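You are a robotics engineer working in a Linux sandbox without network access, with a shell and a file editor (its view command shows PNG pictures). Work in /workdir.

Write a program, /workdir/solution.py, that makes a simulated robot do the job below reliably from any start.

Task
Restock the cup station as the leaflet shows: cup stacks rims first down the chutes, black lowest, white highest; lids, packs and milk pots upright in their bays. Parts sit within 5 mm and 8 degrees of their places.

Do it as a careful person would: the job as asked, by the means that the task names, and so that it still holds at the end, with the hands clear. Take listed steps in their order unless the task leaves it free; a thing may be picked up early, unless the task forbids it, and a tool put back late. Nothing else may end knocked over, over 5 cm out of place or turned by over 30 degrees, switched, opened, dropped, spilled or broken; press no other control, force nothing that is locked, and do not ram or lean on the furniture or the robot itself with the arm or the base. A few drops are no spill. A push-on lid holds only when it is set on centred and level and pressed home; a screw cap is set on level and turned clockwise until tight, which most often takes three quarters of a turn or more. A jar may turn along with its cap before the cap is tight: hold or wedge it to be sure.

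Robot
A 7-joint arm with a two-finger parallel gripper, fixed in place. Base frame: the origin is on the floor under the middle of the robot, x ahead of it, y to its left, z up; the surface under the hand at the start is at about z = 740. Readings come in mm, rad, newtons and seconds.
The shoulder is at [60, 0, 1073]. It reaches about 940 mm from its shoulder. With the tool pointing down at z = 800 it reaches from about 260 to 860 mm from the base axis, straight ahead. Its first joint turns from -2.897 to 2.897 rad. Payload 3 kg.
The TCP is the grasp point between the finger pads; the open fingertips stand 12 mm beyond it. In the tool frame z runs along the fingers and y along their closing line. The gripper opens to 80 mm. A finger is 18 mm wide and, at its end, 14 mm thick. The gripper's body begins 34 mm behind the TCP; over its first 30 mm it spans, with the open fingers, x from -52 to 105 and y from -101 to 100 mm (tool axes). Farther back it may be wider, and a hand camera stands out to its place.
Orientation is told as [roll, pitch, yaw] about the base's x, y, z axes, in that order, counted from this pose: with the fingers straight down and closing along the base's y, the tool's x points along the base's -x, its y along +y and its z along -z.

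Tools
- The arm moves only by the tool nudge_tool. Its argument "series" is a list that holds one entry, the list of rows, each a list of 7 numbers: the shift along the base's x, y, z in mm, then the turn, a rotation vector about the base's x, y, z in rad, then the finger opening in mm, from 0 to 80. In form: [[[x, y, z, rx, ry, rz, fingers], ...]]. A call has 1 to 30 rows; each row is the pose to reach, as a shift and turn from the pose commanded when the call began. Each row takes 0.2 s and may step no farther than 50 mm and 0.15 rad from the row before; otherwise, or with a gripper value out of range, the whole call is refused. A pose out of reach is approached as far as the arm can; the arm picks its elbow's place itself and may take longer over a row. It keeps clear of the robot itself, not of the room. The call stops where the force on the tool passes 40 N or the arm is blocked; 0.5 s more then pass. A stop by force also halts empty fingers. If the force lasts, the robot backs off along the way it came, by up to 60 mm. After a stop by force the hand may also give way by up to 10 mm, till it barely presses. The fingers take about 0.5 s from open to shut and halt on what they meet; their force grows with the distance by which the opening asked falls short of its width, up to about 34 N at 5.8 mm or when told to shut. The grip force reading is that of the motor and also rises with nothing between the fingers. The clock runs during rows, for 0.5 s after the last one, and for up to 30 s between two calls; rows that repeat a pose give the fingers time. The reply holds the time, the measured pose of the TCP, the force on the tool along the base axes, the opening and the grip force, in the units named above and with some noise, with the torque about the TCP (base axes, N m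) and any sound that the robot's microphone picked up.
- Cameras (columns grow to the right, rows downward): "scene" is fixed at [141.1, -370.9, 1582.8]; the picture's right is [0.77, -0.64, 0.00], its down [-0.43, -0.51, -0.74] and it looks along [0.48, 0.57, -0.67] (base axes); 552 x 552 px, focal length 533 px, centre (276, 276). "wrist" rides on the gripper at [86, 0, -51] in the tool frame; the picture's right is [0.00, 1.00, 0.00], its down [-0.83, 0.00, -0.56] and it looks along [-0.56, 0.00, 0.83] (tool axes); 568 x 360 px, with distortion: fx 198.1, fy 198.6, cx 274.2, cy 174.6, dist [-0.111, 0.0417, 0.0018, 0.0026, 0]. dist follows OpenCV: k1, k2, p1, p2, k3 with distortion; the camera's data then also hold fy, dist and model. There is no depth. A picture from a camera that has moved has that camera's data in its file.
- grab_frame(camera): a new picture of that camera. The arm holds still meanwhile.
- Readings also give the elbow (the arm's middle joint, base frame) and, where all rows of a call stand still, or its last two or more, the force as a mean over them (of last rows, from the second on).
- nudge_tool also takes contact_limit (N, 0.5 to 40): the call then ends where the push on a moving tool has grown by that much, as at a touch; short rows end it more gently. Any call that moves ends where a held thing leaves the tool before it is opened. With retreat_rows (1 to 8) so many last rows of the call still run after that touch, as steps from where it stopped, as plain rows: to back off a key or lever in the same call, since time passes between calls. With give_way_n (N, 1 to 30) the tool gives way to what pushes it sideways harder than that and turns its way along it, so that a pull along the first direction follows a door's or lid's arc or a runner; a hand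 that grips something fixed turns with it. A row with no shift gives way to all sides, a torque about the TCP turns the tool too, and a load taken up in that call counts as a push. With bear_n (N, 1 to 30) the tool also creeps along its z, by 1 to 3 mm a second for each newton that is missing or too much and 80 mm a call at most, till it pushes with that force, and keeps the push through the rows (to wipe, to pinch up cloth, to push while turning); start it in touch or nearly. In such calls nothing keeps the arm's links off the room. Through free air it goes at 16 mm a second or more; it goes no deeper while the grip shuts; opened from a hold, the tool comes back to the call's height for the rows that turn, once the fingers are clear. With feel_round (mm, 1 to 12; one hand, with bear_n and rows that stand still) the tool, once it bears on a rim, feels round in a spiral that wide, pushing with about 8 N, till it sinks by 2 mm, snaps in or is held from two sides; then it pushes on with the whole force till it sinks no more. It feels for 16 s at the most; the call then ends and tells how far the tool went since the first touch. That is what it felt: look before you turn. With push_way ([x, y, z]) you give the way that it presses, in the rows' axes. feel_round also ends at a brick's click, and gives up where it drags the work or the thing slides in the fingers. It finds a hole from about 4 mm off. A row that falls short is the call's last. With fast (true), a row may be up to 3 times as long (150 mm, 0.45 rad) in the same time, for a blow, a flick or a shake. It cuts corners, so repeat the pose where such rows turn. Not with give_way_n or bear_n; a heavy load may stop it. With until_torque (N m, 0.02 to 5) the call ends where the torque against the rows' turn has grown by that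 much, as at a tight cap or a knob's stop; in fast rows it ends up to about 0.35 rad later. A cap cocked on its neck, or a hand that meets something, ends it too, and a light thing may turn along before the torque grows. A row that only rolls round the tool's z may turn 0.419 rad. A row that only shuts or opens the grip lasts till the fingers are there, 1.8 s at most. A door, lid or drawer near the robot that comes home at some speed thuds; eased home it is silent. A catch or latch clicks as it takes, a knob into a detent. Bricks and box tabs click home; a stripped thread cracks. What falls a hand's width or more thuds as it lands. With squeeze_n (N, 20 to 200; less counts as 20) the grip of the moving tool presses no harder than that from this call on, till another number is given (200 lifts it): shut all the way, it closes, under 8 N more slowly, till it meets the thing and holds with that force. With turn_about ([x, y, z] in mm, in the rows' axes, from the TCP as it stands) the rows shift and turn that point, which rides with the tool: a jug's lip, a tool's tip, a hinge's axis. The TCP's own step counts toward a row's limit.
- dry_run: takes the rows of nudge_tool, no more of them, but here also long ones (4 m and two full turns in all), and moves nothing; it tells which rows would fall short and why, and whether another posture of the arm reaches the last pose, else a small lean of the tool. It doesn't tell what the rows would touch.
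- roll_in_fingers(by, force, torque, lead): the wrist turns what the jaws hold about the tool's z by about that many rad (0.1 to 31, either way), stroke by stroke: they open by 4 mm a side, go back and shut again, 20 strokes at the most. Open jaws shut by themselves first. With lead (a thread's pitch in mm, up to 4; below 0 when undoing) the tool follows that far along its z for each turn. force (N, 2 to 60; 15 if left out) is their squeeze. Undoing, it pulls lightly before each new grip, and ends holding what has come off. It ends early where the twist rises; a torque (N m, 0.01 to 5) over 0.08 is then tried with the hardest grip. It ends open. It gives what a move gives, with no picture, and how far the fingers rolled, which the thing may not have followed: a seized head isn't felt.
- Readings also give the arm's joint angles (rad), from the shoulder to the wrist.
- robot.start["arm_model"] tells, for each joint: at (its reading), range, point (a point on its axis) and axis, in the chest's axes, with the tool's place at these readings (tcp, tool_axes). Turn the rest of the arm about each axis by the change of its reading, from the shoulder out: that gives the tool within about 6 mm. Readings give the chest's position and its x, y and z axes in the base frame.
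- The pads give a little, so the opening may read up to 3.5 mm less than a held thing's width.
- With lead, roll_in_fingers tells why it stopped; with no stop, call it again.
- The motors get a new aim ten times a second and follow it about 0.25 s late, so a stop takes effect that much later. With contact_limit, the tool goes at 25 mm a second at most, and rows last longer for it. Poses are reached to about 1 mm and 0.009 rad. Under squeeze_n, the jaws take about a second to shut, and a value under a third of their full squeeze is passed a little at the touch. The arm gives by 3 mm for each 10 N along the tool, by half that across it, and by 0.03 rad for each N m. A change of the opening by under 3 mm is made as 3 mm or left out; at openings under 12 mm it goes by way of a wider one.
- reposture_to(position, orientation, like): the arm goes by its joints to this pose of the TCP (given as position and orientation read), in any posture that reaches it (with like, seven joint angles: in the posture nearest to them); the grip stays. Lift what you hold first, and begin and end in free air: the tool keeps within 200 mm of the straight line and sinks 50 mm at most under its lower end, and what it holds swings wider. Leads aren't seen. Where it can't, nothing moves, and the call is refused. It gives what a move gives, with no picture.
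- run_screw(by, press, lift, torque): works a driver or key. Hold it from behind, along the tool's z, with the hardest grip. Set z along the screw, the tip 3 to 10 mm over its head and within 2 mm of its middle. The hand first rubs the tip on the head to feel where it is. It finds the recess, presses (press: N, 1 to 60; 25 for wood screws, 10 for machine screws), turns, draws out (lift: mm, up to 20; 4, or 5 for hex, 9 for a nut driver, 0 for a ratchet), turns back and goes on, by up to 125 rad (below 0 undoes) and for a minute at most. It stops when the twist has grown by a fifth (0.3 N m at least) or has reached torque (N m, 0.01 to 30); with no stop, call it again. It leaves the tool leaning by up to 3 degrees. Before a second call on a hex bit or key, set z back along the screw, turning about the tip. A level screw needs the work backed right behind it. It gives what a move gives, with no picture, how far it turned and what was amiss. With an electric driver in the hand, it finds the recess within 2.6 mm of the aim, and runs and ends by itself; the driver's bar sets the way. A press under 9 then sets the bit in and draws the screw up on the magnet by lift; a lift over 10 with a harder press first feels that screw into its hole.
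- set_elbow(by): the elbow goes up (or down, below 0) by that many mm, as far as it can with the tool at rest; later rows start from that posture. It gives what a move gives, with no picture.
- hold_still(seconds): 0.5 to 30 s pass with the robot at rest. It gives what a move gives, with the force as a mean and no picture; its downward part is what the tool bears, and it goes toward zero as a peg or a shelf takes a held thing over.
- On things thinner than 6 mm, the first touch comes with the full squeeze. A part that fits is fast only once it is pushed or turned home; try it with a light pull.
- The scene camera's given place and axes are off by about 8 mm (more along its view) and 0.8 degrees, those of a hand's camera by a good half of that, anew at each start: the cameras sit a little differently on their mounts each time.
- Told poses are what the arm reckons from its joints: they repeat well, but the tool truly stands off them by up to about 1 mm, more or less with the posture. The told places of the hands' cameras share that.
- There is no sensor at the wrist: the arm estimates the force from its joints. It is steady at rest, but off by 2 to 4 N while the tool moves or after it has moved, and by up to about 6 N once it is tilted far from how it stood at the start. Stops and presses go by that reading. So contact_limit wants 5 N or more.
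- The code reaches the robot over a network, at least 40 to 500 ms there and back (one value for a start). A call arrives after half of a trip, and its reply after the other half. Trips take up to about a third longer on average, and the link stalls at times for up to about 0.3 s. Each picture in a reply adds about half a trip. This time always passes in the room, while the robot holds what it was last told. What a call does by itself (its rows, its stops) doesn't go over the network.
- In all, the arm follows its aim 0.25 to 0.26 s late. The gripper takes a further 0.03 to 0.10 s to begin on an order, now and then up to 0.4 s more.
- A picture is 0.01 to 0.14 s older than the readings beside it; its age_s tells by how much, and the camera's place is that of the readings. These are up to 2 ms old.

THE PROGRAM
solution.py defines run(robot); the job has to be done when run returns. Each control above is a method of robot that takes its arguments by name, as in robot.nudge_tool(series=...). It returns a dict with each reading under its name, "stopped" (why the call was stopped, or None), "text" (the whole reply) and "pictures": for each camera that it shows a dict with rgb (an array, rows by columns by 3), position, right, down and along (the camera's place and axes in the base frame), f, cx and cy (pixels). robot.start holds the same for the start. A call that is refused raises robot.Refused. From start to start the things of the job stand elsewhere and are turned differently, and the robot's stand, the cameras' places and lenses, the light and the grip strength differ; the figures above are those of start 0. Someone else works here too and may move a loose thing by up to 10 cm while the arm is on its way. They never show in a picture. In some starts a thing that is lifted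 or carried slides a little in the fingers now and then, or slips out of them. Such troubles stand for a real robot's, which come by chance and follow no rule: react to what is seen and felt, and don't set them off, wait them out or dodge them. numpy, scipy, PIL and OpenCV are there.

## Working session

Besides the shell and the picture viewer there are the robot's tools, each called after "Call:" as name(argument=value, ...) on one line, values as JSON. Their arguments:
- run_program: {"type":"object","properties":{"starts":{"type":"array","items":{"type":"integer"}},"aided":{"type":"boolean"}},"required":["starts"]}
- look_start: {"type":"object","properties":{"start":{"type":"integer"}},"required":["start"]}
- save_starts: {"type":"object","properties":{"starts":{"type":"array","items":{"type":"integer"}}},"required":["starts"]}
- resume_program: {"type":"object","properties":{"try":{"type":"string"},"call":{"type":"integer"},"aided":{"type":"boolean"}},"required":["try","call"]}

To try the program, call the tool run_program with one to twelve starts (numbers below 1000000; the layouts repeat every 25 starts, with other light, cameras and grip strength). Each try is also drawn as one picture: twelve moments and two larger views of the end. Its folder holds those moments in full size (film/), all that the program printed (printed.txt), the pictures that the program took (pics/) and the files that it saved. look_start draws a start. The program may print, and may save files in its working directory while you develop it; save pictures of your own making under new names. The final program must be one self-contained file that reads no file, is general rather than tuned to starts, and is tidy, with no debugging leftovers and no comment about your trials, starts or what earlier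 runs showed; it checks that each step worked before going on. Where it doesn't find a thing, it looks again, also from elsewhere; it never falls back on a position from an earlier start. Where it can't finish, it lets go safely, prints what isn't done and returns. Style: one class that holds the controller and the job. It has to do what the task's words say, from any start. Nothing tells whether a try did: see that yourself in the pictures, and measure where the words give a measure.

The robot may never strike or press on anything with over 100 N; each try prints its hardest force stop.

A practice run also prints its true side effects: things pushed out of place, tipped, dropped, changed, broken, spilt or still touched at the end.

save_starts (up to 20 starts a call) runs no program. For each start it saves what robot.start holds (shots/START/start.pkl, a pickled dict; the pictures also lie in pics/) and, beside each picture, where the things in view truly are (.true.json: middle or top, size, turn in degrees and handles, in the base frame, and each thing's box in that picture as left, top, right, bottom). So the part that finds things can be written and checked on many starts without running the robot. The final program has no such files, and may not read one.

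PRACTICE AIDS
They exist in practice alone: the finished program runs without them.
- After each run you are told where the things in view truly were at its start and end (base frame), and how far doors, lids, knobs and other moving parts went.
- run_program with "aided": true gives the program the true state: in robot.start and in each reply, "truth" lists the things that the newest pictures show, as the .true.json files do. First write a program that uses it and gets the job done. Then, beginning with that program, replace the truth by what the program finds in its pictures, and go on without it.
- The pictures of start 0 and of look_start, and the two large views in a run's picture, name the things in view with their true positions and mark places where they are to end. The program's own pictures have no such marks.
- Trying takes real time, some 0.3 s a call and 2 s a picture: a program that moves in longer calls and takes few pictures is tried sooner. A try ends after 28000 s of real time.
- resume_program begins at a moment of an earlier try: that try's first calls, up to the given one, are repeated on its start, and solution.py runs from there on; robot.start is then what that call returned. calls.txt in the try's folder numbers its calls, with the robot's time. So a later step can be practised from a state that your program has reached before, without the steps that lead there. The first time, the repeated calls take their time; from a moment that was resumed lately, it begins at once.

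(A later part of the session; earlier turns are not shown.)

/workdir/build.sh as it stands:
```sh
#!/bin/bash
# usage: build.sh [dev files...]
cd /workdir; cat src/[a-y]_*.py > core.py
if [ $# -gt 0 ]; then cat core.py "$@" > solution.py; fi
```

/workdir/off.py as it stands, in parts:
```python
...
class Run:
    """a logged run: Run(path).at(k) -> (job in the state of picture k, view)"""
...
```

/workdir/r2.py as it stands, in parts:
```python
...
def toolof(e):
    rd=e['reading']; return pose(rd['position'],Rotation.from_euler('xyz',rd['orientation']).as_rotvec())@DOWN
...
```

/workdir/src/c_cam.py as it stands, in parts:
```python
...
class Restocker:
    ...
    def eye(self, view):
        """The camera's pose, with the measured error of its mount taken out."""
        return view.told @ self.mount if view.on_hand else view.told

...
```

```bash
cd /workdir; cat src/i_hand.py src/j_job.py src/z_run.py; cat src_old1/i_hand.py | head -80
```

```text
    # ----- handling the parts -----

    @staticmethod
    def relief(view):
        """The slopes of a picture's lightness, each against the contrast round it."""
        slopes = view.slopes.sum(2) / np.sqrt(np.float32(3))
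        return slopes / np.sqrt(cv2.GaussianBlur((slopes ** 2).sum(2), (0, 0), 3) + view.grain ** 2)[..., None]

    def sight_grip(self, view):
        """Measures where on the pads the part was caught, and notes the pattern that it shows there."""
        part, model = self.held, self.outline(self.held)
        start = view.tool @ part.hold
        offsets = np.outer(np.arange(-3, 3.1, 0.5), np.cross(view.tool[:3, 1], start[:3, 2]))
        found = self.seek([view], model, start, pose(offsets) @ start)[1]
        shift, quality = self.fit([view], model, lambda shift: pose(shift) @ found, (1, 1, 0.02), (3, 2, 1.5))
        part.pose = pose(shift) @ found if quality > 0.3 else start
        part.hold = part.grip = inv(view.tool) @ part.pose

        eye, bodies = self.eye(view)[:3, 3], moved(part.pose, part.kind.bodies)
        inside = np.zeros_like(view.free)
        for body in bodies:
            cv2.fillConvexPoly(inside, cv2.convexHull(self.project(view, body.corners).round().astype(np.int32)), 1)
        relief = self.relief(view)
        marked = (cv2.erode(inside, np.ones((5, 5))) & view.free) * (norm(relief, axis=2) > 0.6)
        pixels = self.random.permutation(np.argwhere(marked))[:600, ::-1]
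        rays = self.rays(view, pixels)
        depths = first_hit(eye, rays, bodies)
        hit = np.isfinite(depths)
        part.marks = carry(inv(part.pose), eye + rays[hit] * depths[hit, None])
        part.pattern = self.pick_pixels(relief, pixels[hit])
        return quality

    def sight_load(self, view):
        """Measures how far the held part has slid along its axis and swung round the pads."""
        part, relief = self.held, self.relief(view)

        def match(holds):
            pixels = self.project(view, carry(view.tool @ holds, part.marks)).astype(np.float32)
            seen = cv2.remap(relief, pixels, None, cv2.INTER_LINEAR)
            return (seen * part.pattern).sum((1, 2)) / (part.pattern ** 2).sum()

        def best(hold, swings, slides):
            holds = (PADS @ spin(Y, swings) @ inv(PADS))[:, None] @ hold @ pose(np.outer(-slides, Z))
            holds = holds.reshape(-1, 4, 4)
            return holds[match(holds).argmax()]

        slides = np.arange(-3, 0.3 * part.kind.height, 0.6)
        if part.kind.taper:
            slides = (part.gap - self.reading["grip_width"]) / part.kind.taper + np.arange(-3, 3.1, 0.6)
        fine = np.linspace(-0.6, 0.6, 7)
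        hold = best(best(part.grip, np.arange(-24, 24.1, 0.75), slides), fine, fine)
        before, after = match(np.array([part.hold, hold]))
        if after > max(1.15 * before + 0.05, 0.2):
            part.hold, part.pose = hold, view.tool @ hold
        return before, after

    def press(self, goal, force=7):
        """Moves the tool to a pose unless it meets something; returns how far short it stays."""
        self.glide(goal, touch=force)
        return norm(difference(self.tool(), goal)[0])

    def withdraw(self):
        """Backs out to the safe height by the way that the hand came, with empty fingers open."""
        if self.opening == 0 and not self.held:
            self.grip(min(80, self.reading["grip_width"] + PICK_GAP))
        while self.way_out:
            self.glide(self.way_out[0])
            del self.way_out[0]
            if self.reading["stopped"]:
                raise Setback("the hand was stopped on its way up")

    def take(self, plan):
        """Picks a part off the table."""
        part, views = plan.part, []
        grasp = inv(part.pose) @ plan.frame @ inv(plan.hold)
        self.grip(plan.opening)
        self.travel(plan.joints)
        for _ in range(2):
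            views.append(self.look())
            self.review(views[-1])
            self.refine(part, views)
            self.way_out = [plan.high]
            self.settle(pose(plan.back) @ part.pose @ grasp)
        self.way_out = [self.tool(), plan.high]
        if self.press(part.pose @ grasp) > 3:
            self.forget(part)
            raise Setback(f"the fingers met something on the way to the {part.sort.name}")
        part.gap = self.grip(0)
        if not part.kind.gaps[0] < part.gap < part.kind.gaps[1]:
            self.forget(part)
            raise Setback(f"the {part.sort.name} is not in the fingers")
        part.hold = part.grip = plan.hold
        part.hemmed, part.tries, self.held = None, 0, part
        self.sight_grip(self.look())
        self.withdraw()
        self.sight_load(self.look())

    def lower(self, plan, target):
        """Brings the held part down as planned and lets go; target(view) tells the pose it is to get."""
        part, back = self.held, pose(plan.back)

        def aim():
            view = self.look()
            self.sight_load(view)
            if apart(part.hold, plan.hold) > 9:
                raise Setback(f"the {part.sort.name} has slid in the fingers")
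            return target(view) @ inv(part.hold)

        self.travel(plan.joints)
        tool = aim()
        self.way_out = [plan.high]
        if self.press(back @ tool) > 6:
            raise Setback(f"the {part.sort.name} met something on its way down")
        tool = aim()
        self.settle(back @ tool)
        self.way_out = [back @ tool, plan.high]
        if self.press(tool) > 6:
            part.tries += 1
            raise Setback(f"the {part.sort.name} does not go all the way down")
        part.pose, self.held = self.tool() @ part.hold, None
        self.grip(plan.opening)

    def put(self, slot, plan):
        """Puts the held part in its place; each new try aims a little differently."""
        part = self.held
        goal = slot.seat @ PROBES[part.tries] @ inv(self.station @ slot.seat) @ plan.frame
        self.lower(plan, lambda view: self.sight_station(view) @ goal)
        part.slot, slot.part, part.pose = slot, part, self.station @ slot.seat
        self.withdraw()
        self.look()

    def set_down(self):
        """Stands the held part on a free patch of the table."""
        part, plan = self.held, self.plan_set_down(self.held)
        if not plan:
            raise Setback(f"there is no room to set the {part.sort.name} down")

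        def target(view):
            self.review(view)
            return plan.frame

        self.lower(plan, target)
        part.pose = plan.frame @ pose(-0.5 * Z)
        self.withdraw()
        self.refine(part, [self.look()])

    def slide_station(self, goal):
        """Slides the station to a pose, holding it by the wall between two of its empty bays."""
        high = pose(150 * Z) @ DIVIDER
        joints, reached = self.postures((self.station @ high)[None])
        if not reached[0]:
            raise Setback("the station is out of reach")
        self.grip(16)
        self.travel(joints[0])
        self.way_out = [self.tool()]
        self.glide(self.station @ pose(40 * Z) @ DIVIDER)
        start = self.sight_station(self.look())
        self.settle(start @ pose(25 * Z) @ DIVIDER)
        if self.press(start @ DIVIDER) > 3 or self.grip(0) > 6:
            raise Setback("the fingers did not get hold of the station")
        self.press(goal @ DIVIDER, 25)
        self.shift_station(self.tool() @ inv(DIVIDER))
        self.way_out, self.unsure = [self.station @ high], True

    # ----- the job -----

    def scan_table(self, turn=0):
        """Pictures of the whole table, from the robot's side or turned from that by some degrees."""
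        views = []
        for spot in TABLE_SPOTS:
            x, y, _ = (carry(self.station, [spot])[0] - self.shoulder) @ self.station[:3, :3]
            views += self.look_at(spot, 350, np.arctan2(y, x) / DEG - 90 + turn, 10)
        return views

    def survey(self):
        """Finds the station, the shelf and the parts."""
        pictures = self.robot.start["pictures"]
        self.station = self.guess_station([self.view(pictures["wrist"]),
                                           self.view(pictures["scene"], on_hand=False)])[0][1]
        self.shelf = moved(self.station, [SHELF_ZONE])
        close = [view for shot in STATION_SHOTS for view in self.look_at(*shot)]
        wide = self.scan_table()
        self.station = self.seek_station(close[0], 40, 7.5)[1]
        self.calibrate(close + wide[2:6])
        self.home = self.station
        self.find_shelf(close[5:6] + wide[:1] + wide[4:5] + wide[-2:])
        self.find_parts(close + wide)

    def search(self):
        """Looks for the parts that were lost from sight, round the places where they were."""
        lost, views = self.lost, []
        for part in lost:
            x, y, _ = carry(inv(self.station), [part.pose[:3, 3]])[0]
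            views += [view for side in (0, 70, -70) for view in self.look_at((x, y, 30), 330, side, 10)]
        self.lost = []
        self.find_parts(views)
        for part, before in product(self.loose(), lost):
            if part.sort is before.sort and norm((part.pose - before.pose)[:3, 3]) < 3:
                part.distinct = before.distinct - 0.12

    def fetch(self, slots):
        """Takes up a part for one of some places, or one that has to be moved first."""
        hemmed = self.hemmed_in()
        plan = self.plan_clearing(hemmed)
        if plan and (plan.room > 4 or slots[0].sort.kind is not CUP):
            self.errand = None
            return self.take(plan)
        if hemmed and slots[0].sort.kind is PACK and len(slots) == 6:
            goal, blockers = self.plan_slide(hemmed[0])
            if plan := self.plan_clearing(blockers):
                self.errand = None
                return self.take(plan)
            if goal is not None and not blockers and apart(goal, self.station) > 15:
                return self.slide_station(goal)
        if apart(self.home, self.station) > 20 and len(slots) == 6:
            return self.slide_station(self.home)
        slot = slots[0]
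        if not self.loose(slot.sort):
            self.find_parts(self.scan_table(self.random.uniform(-70, 70)))
            raise Setback(f"a {slot.sort.name} was missing")
        self.errand = self.plan_transfer(slot, self.loose(slot.sort))
        plan = self.errand.pick if self.errand else self.plan_making_way(slot)
        if not plan:
            raise Setback(f"there is no way to bring a {slot.sort.name} to its place")
        self.take(plan)

    def deliver(self, slot):
        """Puts the held part in a place if it belongs there and can be got in; else sets it down."""
        part, plan = self.held, None
        if part.sort is slot.sort and part.tries < len(PROBES) and (self.errand or part.kind is not PACK):
            if self.errand and apart(self.errand.release.hold, part.hold) < 6:
                plan = self.errand.release
            else:
                plan = self.plan_release(part, slot, part.hold)
        if plan:
            self.put(slot, plan)
        else:
            self.set_down()

    def advance(self, slots):
        """Does the next thing toward filling some places."""
        self.withdraw()
        if self.unsure:
            self.locate_station()
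        elif self.lost:
            self.search()
        elif self.held:
            self.deliver(slots[0])
        else:
            self.fetch(slots)

    def complete(self, step):
        """Fills the places of one step of the leaflet, as long as setbacks do not pile up."""
        setbacks = 0
        for _ in range(30 * len(step)):
            slots = [slot for slot in step if not slot.part]
            if not slots or setbacks > PATIENCE:
                break
            try:
                self.advance(slots)
                setbacks *= not slots[0].part
            except (Setback, self.robot.Refused) as setback:
                setbacks += 1
                self.report(setback)

    def report(self, text):
        print(text)

    def restock(self):
        self.survey()
        for step in self.steps:
            self.complete(step)
        self.withdraw()
        self.grip(80)
        self.look_at(*STATION_SHOTS[0])


def run(robot):
    Restocker(robot).restock()

    # ----- handling the parts -----

    def shift_station(self, frame):
        self.station = frame
        for slot in self.slots:
            if slot.part:
                slot.part.pose = frame @ slot.seat

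    def sight_station(self, view):
        """The station's pose as one picture shows it, and how well it fits."""
        def place(numbers):
            return self.station @ pose(numbers[:3], Z * numbers[3])

        numbers, quality = self.fit([view], self.station_edges, place, (2, 2, 1, 0.01))
        return place(numbers), quality

    def sight_load(self, view):
        """Measures how the part lies in the fingers; tells how well that fits the picture.

        It may have slid along its axis or swung round the pads since it was gripped.
        """
        part, model, pads = self.held, self.outline(self.held), view.tool @ PADS

        def fitted(start, slide, swing):
            def place(numbers):
                frame = pads @ pose(turn=numbers[3:]) @ inv(pads) @ start
                return pose(numbers[:3] @ ways) @ frame

            ways = np.array([np.cross(pads[:3, 1], start[:3, 2]), pads[:3, 1], start[:3, 2]])
            numbers, quality = self.fit([view], model, place, (0.6, 0.8, slide, 0.006, swing, 0.01))
            return quality, place(numbers)

        kept = view.tool @ part.grip
        quality, part.pose = fitted(kept, 0.25, 0.012)
        slides = np.arange(-6, 0.3 * part.kind.height, 1.5)
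        narrowed = part.gap - self.reading["grip_width"]
        slides = slides[(np.abs(slides * part.kind.taper - narrowed) < 0.9) | (part.kind.taper == 0)]
        least, sunk = quality + 0.12, kept @ pose(np.outer(-slides, Z))
        for turns in np.arange(-24, 25).reshape(7, 7) if least < 1 and len(slides) else []:
            trials = (pads @ spin(Y, turns) @ inv(pads))[:, None] @ sunk
            score, frame = fitted(self.seek([view], model, kept, trials.reshape(-1, 4, 4))[1], 1, 0.03)
            if score > max(least, quality):
                quality, part.pose = score, frame
                part.grip, part.gap = inv(view.tool) @ frame, self.reading["grip_width"]
        part.hold = inv(view.tool) @ part.pose
        return quality

    def press(self, goal):
        """Moves the tool to a pose unless it meets something; returns how far short it stays."""
        self.glide(goal, touch=7)
        return norm(difference(self.tool(), goal)[0])

    def take(self, part, plan):
        """Picks a part off the table."""
        self.grip(plan.opening)
        self.travel(plan.joints)
        grasp = inv(part.pose) @ plan.frame @ inv(plan.hold)
        views = [self.look()]
        self.refine(part, views)
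        self.glide(pose(plan.back) @ part.pose @ grasp)
        views.append(self.look())
        self.refine(part, views)
        self.settle(pose(plan.back) @ part.pose @ grasp)
        if self.press(part.pose @ grasp) > 3:
            raise Setback(f"the fingers met something on the way to the {part.sort.name}")
        part.gap = self.grip(0)
        if abs(part.gap - part.kind.width) > 6:
            raise Setback(f"the {part.sort.name} is not in the fingers")
        part.hold = part.grip = plan.hold
        self.held = part
        self.glide(pose(plan.back) @ self.tool())
        self.glide(plan.high)
        self.sight_load(self.look())

    def aim(self, goal):
        """The tool's pose that gives the held part a pose in the station's frame, by a new picture."""
        view = self.look()
        self.sight_load(view)
        return self.sight_station(view)[0] @ goal @ inv(self.held.hold)
```

```bash
cd /workdir; cat off.py par.sh ed.py; echo ------; cat p10.py; echo -----; cat r5.py; echo ----; cat r2.py; ls runs runs/*013* | head -80
```

```text
import pickle, json, glob, time, sys
from core import *
from PIL import Image
class Fake:
    def __init__(s,start): s.start=start
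def job(i,cls=Restocker): return cls(Fake(pickle.load(open(f'shots/{i}/start.pkl','rb'))))
def truth(i): return json.load(open(f'shots/{i}/pics/000_scene.true.json'))['things']
def stpose(things):
    st=[x for x in things if 'station' in x['name']][0]
    return pose((*st['centre'][:2],740))@spin(Z,st['yaw'])
def err(A,B):
    D=inv(A)@B; return np.r_[D[:3,3],Rotation.from_matrix(D[:3,:3]).as_rotvec()/DEG]
def grid(ims,cols,out='v/a.png',scale=1):
    ims=[np.clip(i,0,255).astype(np.uint8) for i in ims]
    if scale!=1: ims=[cv2.resize(i,None,fx=scale,fy=scale,interpolation=cv2.INTER_AREA if scale<1 else cv2.INTER_CUBIC) for i in ims]
    h=max(i.shape[0] for i in ims);w=max(i.shape[1] for i in ims);rows=(len(ims)+cols-1)//cols
    W=np.zeros((rows*h,cols*w,3),np.uint8)
    for k,i in enumerate(ims): W[h*(k//cols):h*(k//cols)+i.shape[0],w*(k%cols):w*(k%cols)+i.shape[1]]=i if i.ndim==3 else i[...,None]
    Image.fromarray(W).save(out)
np.set_printoptions(precision=2,suppress=True,linewidth=200)
def dataset(path,cls=Restocker):
    d=pickle.load(open(path+'/log.pkl','rb')); j=cls(Fake(d['start'])); vs=[]
    for e in d['log']:
        j.reading=e['reading']; v=j.view(e['picture']); v.tag=e['tag']; v.truth=e.get('truth'); v.entry=e; vs.append(v)
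    return j,vs,d
def up(im): return np.ascontiguousarray(im[::-1,::-1])
def true_parts(things):
    out=[]
    for t in things:
        n=t['name']
        if 'station' in n or 'leaf' in n: continue
        kind=CUP if 'cup' in n else LID if 'lid' in n else POT if 'pot' in n else PACK
        out.append(Record(kind=kind,sort=n.split()[0],pose=pose((*t['centre'][:2],740))@spin(Z,t['yaw'])))
    return out
class Run:
    """a logged run: Run(path).at(k) -> (job in the state of picture k, view)"""
    def __init__(s,path,cls=Restocker):
        s.path='runs/'+path; s.d=pickle.load(open(s.path+'/log.pkl','rb')); s.log=s.d['log']; s.cls=cls
        s.files=sorted(glob.glob(s.path+'/pics/*_wrist.png'),key=lambda f:int(f.split('/')[-1].split('_')[0]))[-len(s.log):]
    def rgb(s,k): return np.array(Image.open(s.files[k]).convert('RGB'))
    def job(s,k):
        j=s.cls(Fake(s.d['start'])); e=s.log[k]; st=e['state']; j.reading=e['reading']; j.mount,j.station,j.shelf=st['mount'],st['station'],st['shelf']
        for n,p,sl,h in st['parts']:
            so=[x for x in SORTS if x.name==n][0]; q=Record(kind=so.kind,sort=so,pose=p,slot=j.slots[sl[0]] if sl else None,score=1,hold=h,grip=h,hemmed=None,distinct=.3,tries=0,gap=e['reading']['grip_width']); j.parts.append(q)
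            if sl: j.slots[sl[0]].part=q
            if h is not None: j.held=q
        return j
    def view(s,j,k):
        r=j.reading; j.reading=s.log[k]['reading']; v=j.view(dict(s.log[k]['picture'],rgb=s.rgb(k))); j.reading=r; v.truth=s.log[k]['truth']; v.n=k; return v
    def at(s,k):
        j=s.job(k); return j,s.view(j,k)
def draw(j,v,parts=(),station=False,scale=2):
    im=cv2.resize(np.clip(v.rgb,0,255).astype(np.uint8),None,fx=scale,fy=scale,interpolation=cv2.INTER_CUBIC)
    sets=[(carry(p.pose,j.outline(p)(v,p.pose)[:,:3]),(255,0,0)) for p in parts]
    if station: sets.append((carry(j.station,j.station_edges(v,j.station)[:,:3]),(0,255,0)))
    for pts,c in sets:
        for x,y in ((j.project(v,pts)+.5)*scale-.5).round().astype(int):
            if 0<=x<im.shape[1] and 0<=y<im.shape[0]: im[y,x]=c
    return im
#!/bin/bash
# par.sh script args... : splits args over two processes
export OMP_NUM_THREADS=1; cd /workdir; s=$1; shift; a=(); b=(); k=0
for x in "$@"; do if [ $((k%2)) = 0 ]; then a+=($x); else b+=($x); fi; k=$((k+1)); done
(timeout 570 python3 $s "${a[@]}" > v/pa.txt 2>&1 &  timeout 570 python3 $s "${b[@]}" > v/pb.txt 2>&1; wait); cat v/pa.txt v/pb.txt
def sub(f,a,b,n=1):
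    f='/workdir/'+f; s=open(f).read(); assert a in s,(f,a); open(f,'w').write(s.replace(a,b,n))
------
from p2 import *
from p9 import setq
# offline dry run of the job's decisions
class Dry(Restocker):
    def say(s,t): s.out.append(t)
    def name(s,p): return p.sort.name[:2]+p.kind.name[0].upper()+str(carry(inv(s.home),[p.pose[:3,3]])[0,:2].round().astype(int).tolist()).replace(' ','')
    def travel(s,q):
        t=time.time(); r=s.find_route(q); z=carry(inv(s.station),s.forward(np.array(r))[0][:,:3,3]); s.held and z[:,2].max()>(350 if s.held.kind is CUP else 290 if s.held.kind is PACK else 170) and s.say(f"(z{z[:,2].max():.0f})"); setq(s,q,s.reading['grip_width'])
        if time.time()-t>8: s.say(f'(route {time.time()-t:.0f}s)')
    def withdraw(s): pass
    def grip(s,o): s.reading=dict(s.reading,grip_width=o)
    def take(s,plan):
        p=plan.part; s.grip(plan.opening); s.travel(plan.joints); p.hold=p.grip=plan.hold; p.hemmed=None; p.tries=0; p.gap=plan.opening-PICK_GAP-1; s.grip(p.gap); s.held=p
        if not s.errand:
            g=inv(plan.hold)@DOWN if 0 else inv(plan.hold)@PADS@inv(DOWN); a=Rotation.from_matrix(g[:3,:3]).as_euler('ZYX',degrees=True)
            s.say(f'RESCUE {s.name(p)} r{plan.room:.0f} lv{g[2,3]:.0f} sk{a[0]:.0f} le{a[1]:.0f} ro{a[2]:.0f}')
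        elif plan.room<5: s.say(f'pick{s.name(p)} r{plan.room:.0f}')
    def put(s,slot,plan):
        s.travel(plan.joints); p=s.held; s.held=None; p.slot=slot; slot.part=p; p.pose=s.station@slot.seat; s.grip(plan.opening)
        n=[k for k,x in enumerate(s.slots) if x is slot][0]
        s.say(f'{n}'+(f'(r{plan.room:.0f})' if plan.room<4 else ''))
    def set_down(s):
        p=s.held; plan=s.plan_set_down(p)
        if not plan: raise Setback('no set down')
        s.travel(plan.joints); s.held=None; p.pose=plan.frame@pose(-.5*Z); s.say(f'->{s.name(p)} r{plan.room:.0f}')
    def slide_station(s,goal):
        q,ok=s.postures((s.station@pose(150*Z)@DIVIDER)[None]); q2,ok2=s.postures(np.array([s.station@DIVIDER,goal@DIVIDER])); s.grip(16); s.travel(q[0])
        s.say(f'SLIDE {err(s.home,goal)[:2]} {ok.all() and ok2.all()} {s.strain(q2).max():.1f}'); s.shift_station(goal); setq(s,s.postures((s.station@pose(150*Z)@DIVIDER)[None])[0][0],16)
    def report(s,t):
        s.say(f'!!{t}'); s.n+=1
        if s.n>3: raise RuntimeError
if __name__=='__main__':
  for i in map(int,sys.argv[1:]):
    j=load(i); j.__class__=Dry; j.out=[]; j.n=0; j.robot.Refused=KeyError; t=time.time()
    try:
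        for st in j.steps: j.complete(st)
    except RuntimeError: pass
    print(i,f'{time.time()-t:.0f}s',' '.join(j.out),flush=True)
-----
from r2 import *
# replay in-hand estimator
for n in sys.argv[1:]:
    r=Run(n); allr=[]; Q=[]
    for (name,_,_,hold),ks in episodes(r):
        j=r.job(ks[0]); p=j.held; rows=[]; st=None
        for i,k in enumerate(ks):
            if 'look_at' in r.log[k]['tag'] or 'slide' in r.log[k]['tag']: continue
            j,v=r.at(k); p=j.held
            if st: p.hold,p.grip,p.gap,p.marks,p.pattern=st
            p.pose=v.tool@p.hold
            q=j.sight_load(v) if st else (j.sight_grip(v),)*2
            if st: Q.append((p.sort.name,max(q)))
            st=(p.hold,p.grip,p.gap,p.marks,p.pattern)
            F=v.tool@p.hold; t=true_of(r.log[k],name,F,p.kind); e=err(PADS,p.hold@inv(p.grip)@PADS)
            if t:
                x=np.cross(v.tool[:3,1],F[:3,2]); d=np.array(t['centre'])-carry(F,[Z*p.kind.height/2])[0]
                rows.append((k,*q,d@x,d@F[:3,2],t['tilt']-np.degrees(np.arccos(np.clip(F[2,2],-1,1))),e[4]))
            elif p.kind is POT and (abs(e[4])>2 or norm(e[:3])>3): print('   pot',k,np.array(q),e)
        if rows:
            rows=np.array(rows); allr+=[(p.kind.name,*x) for x in rows]
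            if np.abs(rows[:,3:6]).max()>2.5: print(n[4:],name,np.degrees(np.arccos(np.clip(-hold[2,2],-1,1))).round(),' | '.join('%d q%.2f/%.2f x%.1f z%.1f dt%.0f sw%.0f'%tuple(x) for x in rows[np.abs(rows[:,3:6]).max(1)>2.5][:3]),f'({len(rows)})')
    print('  ',' '.join(f"{kd.name[:3]} {np.median(a[:,3:6],0)} {np.percentile(np.abs(a[:,3:6]),90,axis=0)}" for kd in (CUP,PACK,LID) for a in [np.array([x[1:] for x in allr if x[0]==kd.name])] if len(a)))
    print('   minq',{s.name[:8]:round(float(min(q for m,q in Q if m==s.name)),2) for s in SORTS if any(m==s.name for m,q in Q)})
----
from off import *
# true in-hand motion per held episode: centre in the frame of the first hold (x across pads, z along axis), tilt vs predicted
def episodes(r):
    eps=[];cur=None
    for k,e in enumerate(r.log):
        h=[p for p in e['state']['parts'] if p[3] is not None]
        if h:
            if cur is None or 'take' in e['tag'].split()[:2] and len(cur[1])>=2: cur=(h[0],[]); eps.append(cur)
            cur[1].append(k)
        else: cur=None
    return eps
def toolof(e):
    rd=e['reading']; return pose(rd['position'],Rotation.from_euler('xyz',rd['orientation']).as_rotvec())@DOWN
def true_of(e,name,frame,kind):
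    t=[t for t in e['truth'] or [] if kind.name.split()[0] in t['name'] and name.split()[0] in t['name']]
    if not t: return None
    c=carry(frame,[Z*kind.height/2])[0]; t=min(t,key=lambda t:norm(np.array(t['centre'])-c))
    return t if norm(np.array(t['centre'])-c)<45 else None
if __name__=='__main__':
  for n in sys.argv[1:]:
    r=Run(n)
    for (name,_,_,hold),ks in episodes(r):
        kind=[s for s in SORTS if s.name==name][0].kind; rows=[]
        for k in ks:
            e=r.log[k]; F=toolof(e)@hold; t=true_of(e,name,F,kind)
            if t:
                x=np.cross(toolof(e)[:3,1],F[:3,2]); d=np.array(t['centre'])-carry(F,[Z*kind.height/2])[0]
                rows.append((k,d@x,d@F[:3,2],t['tilt']-np.degrees(np.arccos(np.clip(F[2,2],-1,1))),t['tilt'],e['reading']['grip_width']))
        rows=np.array(rows)
        if len(rows)>1 and np.abs(rows[:,1:4]-rows[0,1:4]).max()>2.6:
            keep=[0]+[i for i in range(1,len(rows)) if np.abs(rows[i,1:3]-rows[i-1,1:3]).max()>1.7]
            lean=np.degrees(np.arccos(-hold[2,2])).round()
            print(n[4:],name,lean,' | '.join('%d: x%.0f z%.0f dt%.0f(%d) w%.1f'%tuple(rows[i]) for i in keep[:5]))
runs:
002_start3
004_start0
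005_start0
006_start0
007_start0
008_start0
009_start1
009_start10
009_start11
009_start12
009_start13
009_start14
009_start15
009_start16
009_start17
009_start18
009_start19
009_start2
009_start20
009_start21
009_start22
009_start23
009_start24
009_start3
009_start4
009_start5
009_start6
009_start7
009_start8
009_start9
010_start13
010_start14
010_start15
010_start16
010_start17
010_start18
010_start19
010_start20
010_start21
010_start22
010_start23
010_start24
011_start1
011_start2
012_start13
012_start15
012_start2
012_start22
012_start23
012_start3
013_start6
013_start7
013_start8
013_start9

runs/013_start6:
calls.txt
film
film.png
log.pkl
notes.txt
pics
printed.txt
solution.py

runs/013_start7:
calls.txt
film
film.png
log.pkl
notes.txt
pics
printed.txt
solution.py

runs/013_start8:
calls.txt
film
film.png
```

View /workdir/runs/013_start6/film.png

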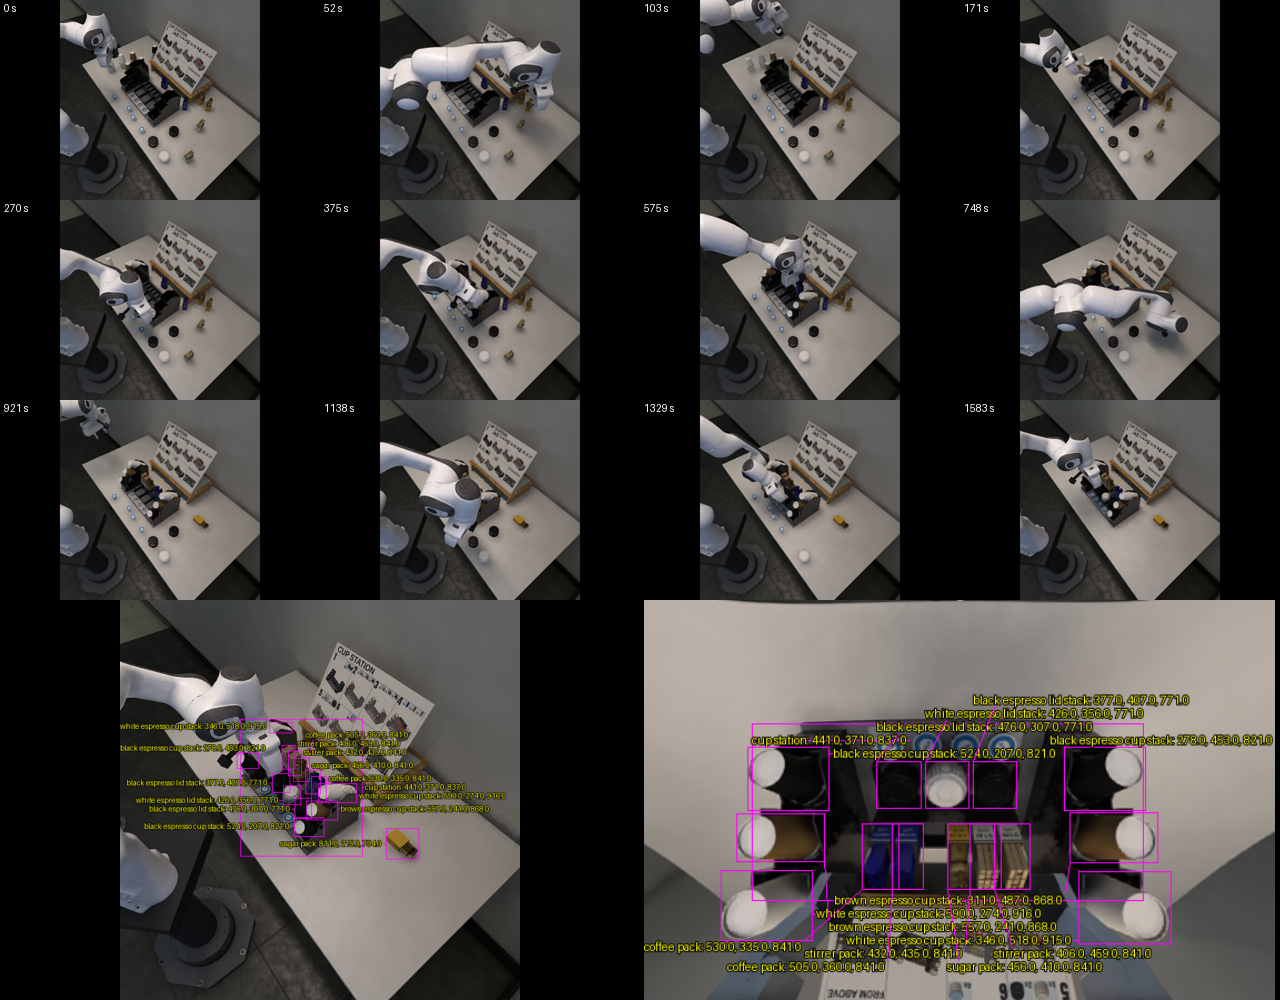

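```bash
cd /workdir; cat runs/013_start6/notes.txt | cut -c1-170 | head -150; cat runs/013_start6/printed.txt | head -30
```

```text
[15] FOUND 19 0.55
[15] TAKE black cup stack [-314.  295.    0.] room 12.0 level 110.0 skew/lean/roll [ 0. 45.  0.] q [ 1.2  1.  -0.   0.7 -0.7  1.  -1.9]
[17]   width 42.9
[18]   load 0.75 [ 0.2  0.4  0.5  0.1 -0.3  0.4] 42.9
[19]   load 0.77 [ 0.1  0.7  0.3  0.2 -0.1  0.4] 42.9
[19] PUT [0] room 12.0 q [ 1.2 -0.4  0.   2.6  0.   0.9  0.4]
[20]   load 0.79 [ 0.9  1.3  1.   0.2 -0.   0.5] 42.9
[20]   stat 0.87 [0.2 0.  0.1 0. ]
[21]   load 0.68 [-1.1  0.7  2.2  0.1  1.6  0.3] 42.9
[21]   stat 0.98 [ 0.  -0.4  0.5  0. ]
[22] TAKE brown cup stack [-356.  107.    0.] room 12.0 level 110.0 skew/lean/roll [ 0. 30.  0.] q [1.1 0.9 0.  0.8 0.4 1.7 1.1]
[24]   width 43.3
[25]   load 0.76 [-0.3  0.5  0.3  0.1 -1.1  0.1] 43.3
[26]   load 0.77 [-0.5  0.7  0.6  0.  -1.4  0.1] 43.3
[26] PUT [1] room 12.0 q [ 1.2 -0.4  0.   2.7 -0.1  0.6  0.5]
[27]   load 0.8 [-0.3  0.  -0.1  0.2 -0.8  0.3] 43.3
[27]   stat 0.89 [-0.2  0.2 -0.3  0. ]
[28]   load 0.75 [-1.   0.8 -0.3  0.3 -0.   0.5] 43.3
[28]   stat 0.93 [-0.1 -0.1  0.3 -0. ]
[29] TAKE white cup stack [-392.   22.    0.] room 12.0 level 110.0 skew/lean/roll [ 0. 15.  0.] q [1.3 0.6 0.  1.3 0.2 1.5 0.7]
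[31]   width 42.9
[32]   load 0.56 [-0.4  0.7  0.1  0.4 -0.9  0.2] 42.9
[33]   load 0.66 [-0.1  1.   0.5  0.8 -0.6  0.6] 42.9
[33] PUT [2] room 12.0 q [ 1.1 -0.4  0.   2.6 -0.4  0.4  0.8]
[34]   load 0.64 [-1.1  0.9  0.   0.8 -0.8  0.6] 42.9
[34]   stat 0.88 [ 0.1  0.3 -0.2 -0. ]
[35]   load 0.7 [-0.5  0.9  0.1  0.7 -0.4  0.5] 42.9
[35]   stat 0.89 [-0.2 -0.1  0.2 -0. ]
[36] TAKE black cup stack [-262.  125.    0.] room 12.0 level 110.0 skew/lean/roll [ 0. 45.  0.] q [ 1.4  0.8 -0.   1.  -0.6  1.9 -0.9]
[38]   width 43.3
[39]   load 0.86 [ 0.1  1.4  0.1  0.  -0.5  0.2] 43.3
[40]   load 0.84 [-0.   1.6 -0.2  0.1 -0.5  0.2] 43.3
[40] PUT [3] room 12.0 q [ 0.3 -0.4 -0.   2.6 -0.   0.9 -0.5]
[41]   load 0.65 [-0.5  1.   1.   0.1  1.   0.3] 43.3
[41]   stat 0.9 [ 0.1 -0.2  0.4  0.1]
[42]   load 0.73 [-0.5  0.7  1.  -0.   0.9  0. ] 43.3
[42]   stat 0.96 [ 0.1 -0.2  0.4  0.1]
[43] TAKE brown cup stack [-272.   15.    0.] room 12.0 level 110.0 skew/lean/roll [ 0. 30.  0.] q [ 1.3  0.5 -0.   1.4 -0.2  1.7 -0.4]
[45]   width 42.9
[46]   load 0.57 [-0.2  1.5 -0.1  0.1 -0.3  0.2] 42.9
[47]   load 0.59 [-0.   1.8  0.   0.2 -0.6  0.3] 42.9
[47] PUT [4] room 12.0 q [ 0.4 -0.3 -0.   2.7  0.1  0.6 -0.6]
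[48]   load 0.76 [0.6 0.8 0.9 0.1 0.  0.2] 42.9
[48]   stat 0.88 [ 0.2 -0.2  0.   0.1]
[49]   load 0.78 [-1.3  0.7  1.6  0.1  1.   0.1] 42.9
[49]   stat 0.93 [ 0.1 -0.1  0.1  0.1]
[50] TAKE white cup stack [-412.  -78.    0.] room 12.0 level 110.0 skew/lean/roll [ 0. 15.  0.] q [1.5 0.3 0.  1.7 0.2 1.3 0.7]
[52]   width 42.5
[53]   load 0.52 [ 0.4  0.7  0.5  0.1 -1.   0.1] 42.5
[54]   load 0.61 [ 0.   1.2  0.5  0.  -0.7 -0. ] 42.5
[54] PUT [5] room 12.0 q [ 0.4 -0.3 -0.   2.6  0.4  0.4 -0.8]
[55]   load 0.6 [-0.4  1.3  0.3  0.  -1.3 -0. ] 42.5
[55]   stat 0.8 [-0.  -0.4 -0.2  0.1]
[56]   load 0.67 [ 0.1  1.1  0.3  0.4 -0.5  0.3] 42.5
[56]   stat 0.83 [ 0.1 -0.4  0.1  0.1]
[57] TAKE stirrer pack [483. -71.   0.] room 12.0 level 74.0 skew/lean/roll [  0. -10.   0.] q [-0.1  0.6  0.   1.5  0.1  1.2 -2.4]
[59]   width 35.1
[60]   load 0.38 [ 2.1  0.7 -0.4  0.1  0.3 -0.1] 35.1
[61]   load 0.74 [ 0.9  1.2  0.  -0.1 -0.1  0.3] 35.1
[61] PUT [6] room 12.0 q [ 0.9  0.2  0.   2.1  0.2  0.8 -1.6]
[62]   load 0.67 [1.5 1.6 0.  0.  0.2 0.2] 35.1
[62]   stat 0.8 [0.  0.1 0.  0.1]
[63]   load 0.79 [ 1.4  1.3 -0.2 -0.   0.3  0.3] 35.1
[63]   stat 0.72 [0.1 0.1 0.2 0.1]
[64] TAKE stirrer pack [392. 112.   0.] room 12.0 level 74.0 skew/lean/roll [0. 0. 0.] q [ 0.2  0.8 -0.   1.2 -0.   1.2 -2.3]
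[66]   width 35.1
[67]   load 0.59 [ 0.7  1.3  0.1 -0.2 -0.5  0. ] 35.1
[67]   STOP stopped in row 4: the held thing left the tool; the commanded pose is  [2.1, 0.1, -0.8] [393. 111. 131.]
[67] SETBACK the stirrer pack slipped out of the fingers
[70] FOUND 19 [('stirrer pack', [393.0, 114.0, 0.0], np.float64(0.61), np.float64(1.0))]
[70] TAKE stirrer pack [393. 114.   0.] room 12.0 level 74.0 skew/lean/roll [0. 0. 0.] q [ 0.2  0.8 -0.   1.1 -0.   1.2 -2.3]
[72]   width 35.1
[73]   load 0.51 [ 0.7  0.7  0.2 -0.1 -0.8  0.1] 35.1
[74]   load 0.68 [ 0.3  0.8  0.4  0.1 -0.7 -0.1] 35.1
[74] PUT [7] room 10.2 q [ 0.9  0.1 -0.   2.1 -0.   1.  -1.5]
[75]   load 0.7 [ 0.3  1.2  0.4  0.1 -0.4 -0.1] 35.1
[75]   stat 0.82 [0.3 0.3 0.2 0. ]
[76]   load 0.72 [ 0.5  1.2  0.5  0.  -0.5 -0.2] 35.1
[76]   stat 0.82 [ 0.2 -0.   0.3 -0. ]
[76]   STOP stopped in row 5: the force on the tool changed by as much as was aske [-0.2, -1.3, 1.2] [-52.  38. 161.]
[76] SETBACK the stirrer pack does not go all the way down
[76] PUT [7] room 10.2 q [ 0.9  0.1 -0.   2.1 -0.   1.  -1.5]
[77]   load 0.66 [-0.2  0.7  0.4  0.1 -0.8 -0.1] 35.1
[77]   stat 0.82 [0.1 0.2 0.  0. ]
[78]   load 0.74 [-0.2  1.1  0.3 -0.1 -0.5 -0.1] 35.1
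[78]   stat 0.81 [ 0.2 -0.   0.3 -0. ]
[79] TAKE coffee pack [ -9. 153.   0.] room 10.47 level 74.0 skew/lean/roll [  0. -10.   0.] q [ 0.8  0.4  0.   1.8  0.   0.7 -0.2]
[81]   width 35.1
[82]   load 0.89 [-0.1  0.9  0.5 -0.1  0.1 -0.1] 35.1
[83]   load 0.93 [-0.6  1.3  0.7 -0.1  0.6 -0.1] 35.1
[83] PUT [8] room 12.0 q [ 0.7  0.2 -0.   2.1 -0.2  0.8  1.6]
[84]   load 0.9 [-0.3 -0.3  0.5 -0.1  0.9  0. ] 35.1
[84]   stat 0.83 [ 0.1  0.7  0.1 -0.1]
[85]   load 0.68 [-0.3 -0.2  0.3 -0.1  0.9 -0. ] 35.1
[85]   stat 0.76 [ 0.   0.6  0.1 -0.1]
[86] RESCUE coffee pack [220. 149.   0.] room 7.58 level 90.0 skew/lean/roll [-150.  -12.    0.] q [ 0.5  0.8  0.   1.  -0.   1.5 -3.3]
[88]   width 40.3
[89]   load 0.69 [ 0.2 -0.4  0.   0.1 -0.3  0. ] 40.3
[90]   load 0.91 [-0.2 -0.4  0.2  0.2 -0.5  0.1] 40.3
[90] SET DOWN
[91]   load 0.85 [ 0.  -0.3  0.1  0.  -0.5  0.2] 40.3
[92]   load 0.91 [ 0.4 -0.7  0.2 -0.1 -0.7  0. ] 40.3
[93]   at [-341. -149.    0.]
[93] TAKE coffee pack [-341. -149.    0.] room 12.0 level 74.0 skew/lean/roll [0. 0. 0.] q [ 1.5  0.  -0.   2.3 -0.   0.8  0.5]
[95]   width 35.1
[96]   load 0.88 [-0.4  0.7  0.4 -0.   0.3 -0.1] 35.1
[97]   load 1.0 [-1.6  0.9  2.1  0.1  0.2 -0. ] 35.1
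[97] PUT [9] room 10.2 q [ 0.7  0.1 -0.   2.1 -0.   1.   1.5]
[98]   load 0.93 [-1.6 -0.5  1.8  0.2  1.1  0. ] 35.1
[98]   stat 0.85 [ 0.3  0.5 -0.  -0.1]
[99]   load 0.61 [-1.6 -0.3  1.9  0.2  1.  -0. ] 35.1
[99]   stat 0.79 [ 0.1  0.7  0.2 -0.1]
[100] RESCUE sugar pack [323. 268.   0.] room 12.0 level 74.0 skew/lean/roll [-105.  -37.    0.] q [ 0.3  1.   0.   0.9  0.6  0.9 -1.2]
[102]   width 20.4
[103]   load 0.38 [-1.9  0.5  1.5 -0.2  0.4  0.3] 20.4
[104]   load 0.33 [-1.8  0.5  1.5 -0.2  0.5  0.2] 20.4
[104] SET DOWN
[105]   load 0.35 [-1.9  0.7  1.7 -0.1  0.2  0.1] 20.4
[106]   load 0.47 [-2.1  0.1  1.3 -0.2  0.3  0.5] 20.4
[107]   at [340. 121.   0.]
[107] TAKE sugar pack [340. 121.   0.] room 12.0 level 74.0 skew/lean/roll [0. 0. 0.] q [ 0.3  0.7 -0.   1.3 -0.   1.1 -0.4]
[109]   width 35.1
[110]   load 0.94 [-0.1  0.3  0.3  0.  -0.2 -0.1] 35.1
[111]   load 0.89 [-0.4  0.6  0.6 -0.1 -0.5 -0.1] 35.1
[111] PUT [10] room 10.2 q [ 0.8  0.1 -0.   2.1 -0.   1.  -1.6]
[112]   load 0.88 [-1.2  1.   0.2  0.1 -0.2  0. ] 35.1
[112]   stat 0.81 [-0.2  0.3  0.1  0. ]
[113]   load 0.77 [-1.5  1.3  0.   0.  -0.1 -0. ] 35.1
[113]   stat 0.77 [ 0.2  0.   0.4 -0. ]
[114] RESCUE sugar pack [257. 264.   0.] room 8.58 level 74.0 skew/lean/roll [  0. -12. -22.] q [ 0.4  1.   0.   0.9  0.4  1.  -2.2]
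[116]   width 35.5
[117]   load 0.05 [-1.4 -0.1  0.3  0.  -0.2 -0. ] 35.5
[118]   load 0.23 [ 0.   1.7  2.4 -0.1 20.1 -0.1] 35.5
[118] SET DOWN
[119]   load 0.07 [ 0.2  1.9  2.4 -0.  20.1 -0.2] 35.5
[120]   load 0.17 [ 4.2  4.5  7.  -0.1 26.6 -0. ] 35.5
[120] SETBACK the sugar pack has slid in the fingers
[120] SET DOWN
[121]   load 0.23 [ 4.1  4.5  6.9 -0.3 26.4  0.2] 35.5
[122]   load 0.01 [ 4.2  4.5  7.  -0.1 26.6 -0. ] 35.5
[123]   at [340. 121.   0.]
[123] TAKE sugar pack [340. 121.   0.] room 12.0 level 74.0 skew/lean/roll [0. 0. 0.] q [ 0.3  0.7  0.   1.3 -0.   1.1  1. ]
[124]   faint sugar pack [340. 121.   0.] 0.12
[124] SETBACK the sugar pack is not seen where it was
[127] FOUND 18 []
[135] FOUND 18 []
[135] SETBACK a sugar pack was missing
[143] FOUND 18 []
[143] SETBACK a sugar pack was missing
[151] FOUND 18 []
[67] the stirrer pack slipped out of the fingers; [76] the stirrer pack does not go all the way down; [120] the sugar pack has slid in the fingers; [124] the sugar pack is not seen where it was; [135] a sugar pack was missing; [143] a sugar pack was missing; [151] a sugar pack was missing; [159] a sugar pack was missing; [167] a sugar pack was missing; [175] a sugar pack was missing; [183] a sugar pack was missing; [191] a sugar pack was missing; [199] a sugar pack was missing; [207] a sugar pack was missing; [215] a sugar pack was missing; [225] the black lid stack slipped out of the fingers; filled 18 1089 1582.3
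```

```bash
cd /workdir; ./build.sh; cat > s1.py <<'E'
from r2 import *
for n in ['013_start6','013_start7','013_start8','013_start9']:
    r=Run(n); rows=[]
    for k,e in enumerate(r.log):
        T=toolof(e); p=e['picture']; d=np.array(p['position'])-T[:3,3]
        A=np.array([p[x] for x in('right','down','along')]).T
        rows.append((T,d,A,e['tag'].split()[0]))
    R=np.array([x[0][:3,:3] for x in rows]); d=np.array([x[1] for x in rows]); P=np.array([x[0][:3,3] for x in rows])
    # d = R c + b
    M=np.concatenate([R,np.tile(np.eye(3),(len(R),1,1))],2).reshape(-1,6); s=np.linalg.lstsq(M,d.ravel(),rcond=None)[0]
    res=(d.ravel()-M@s).reshape(-1,3); loc=np.einsum('nji,nj->ni',R,d)
    print(n,'local sd',loc.std(0),'mean',loc.mean(0),'fit',s,'res',res.std(0))
    rel=Rotation.from_matrix(np.einsum('nji,njk->nik',R,np.array([x[2] for x in rows]))); print('  rot sd mrad',(rel*rel.mean().inv()).as_rotvec().std(0)*1000)
    for tag in sorted({x[3] for x in rows}):
        m=np.array([x[3]==tag for x in rows]); print('   ',tag,m.sum(),(d-R@loc.mean(0))[m].mean(0),(d-R@loc.mean(0))[m].std(0))
E
python3 s1.py
```

```text
013_start6 local sd [0.59 0.55 0.33] mean [ 86.52   0.32 -50.06] fit [ 86.2   -0.01 -50.44  -0.83  -0.21  -0.41] res [0.26 0.27 0.26]
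  rot sd mrad [1.26 1.2  1.03]
    aim 46 [-0.61 -0.22  0.08] [0.26 0.44 0.22]
    look_at 113 [-0.5  -0.22 -0.07] [0.37 0.45 0.29]
    put 18 [-0.63 -0.24 -0.12] [0.26 0.33 0.24]
    set_down 3 [-0.93 -0.04 -0.04] [0.32 0.28 0.2 ]
    take 91 [-0.68 -0.08 -0.04] [0.37 0.3  0.28]
013_start7 local sd [0.53 0.59 0.33] mean [ 86.42  -0.29 -50.06] fit [ 86.21  -0.02 -50.49  -0.69   0.37  -0.45] res [0.28 0.3  0.27]
  rot sd mrad [1.15 1.15 1.49]
    aim 77 [-0.47  0.29 -0.05] [0.3  0.39 0.23]
    look_at 141 [-0.52  0.25 -0.05] [0.42 0.41 0.32]
    put 15 [-0.54  0.5  -0.  ] [0.25 0.27 0.21]
    set_down 5 [-0.54 -0.08 -0.33] [0.2  0.17 0.32]
    slide_station 2 [-0.59  0.44  0.  ] [0.06 0.3  0.  ]
    take 89 [-0.6   0.37 -0.11] [0.35 0.37 0.24]
013_start8 local sd [0.51 0.46 0.3 ] mean [ 86.51   0.31 -50.15] fit [ 86.19  -0.01 -50.48  -0.76  -0.15  -0.4 ] res [0.2  0.19 0.21]
  rot sd mrad [1.22 1.22 0.77]
    aim 71 [-0.49 -0.17 -0.09] [0.35 0.31 0.25]
    look_at 25 [-0.49 -0.14 -0.1 ] [0.3  0.32 0.2 ]
    put 16 [-0.58 -0.22  0.05] [0.22 0.33 0.17]
    set_down 4 [-0.64  0.11 -0.04] [0.32 0.32 0.38]
    take 83 [-0.52 -0.06 -0.1 ] [0.36 0.32 0.23]
013_start9 local sd [0.58 0.54 0.32] mean [ 86.43   0.07 -50.09] fit [ 86.18   0.   -50.47  -0.75  -0.24  -0.42] res [0.23 0.22 0.22]
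  rot sd mrad [0.82 0.91 1.05]
    aim 54 [-0.77 -0.28 -0.1 ] [0.35 0.27 0.29]
    look_at 79 [-0.52 -0.22 -0.08] [0.27 0.3  0.24]
    put 16 [-0.66 -0.14  0.01] [0.3  0.29 0.21]
    set_down 1 [-0.72 -0.3  -0.31] [0. 0. 0.]
    take 80 [-0.71 -0.17 -0.13] [0.31 0.28 0.24]
```

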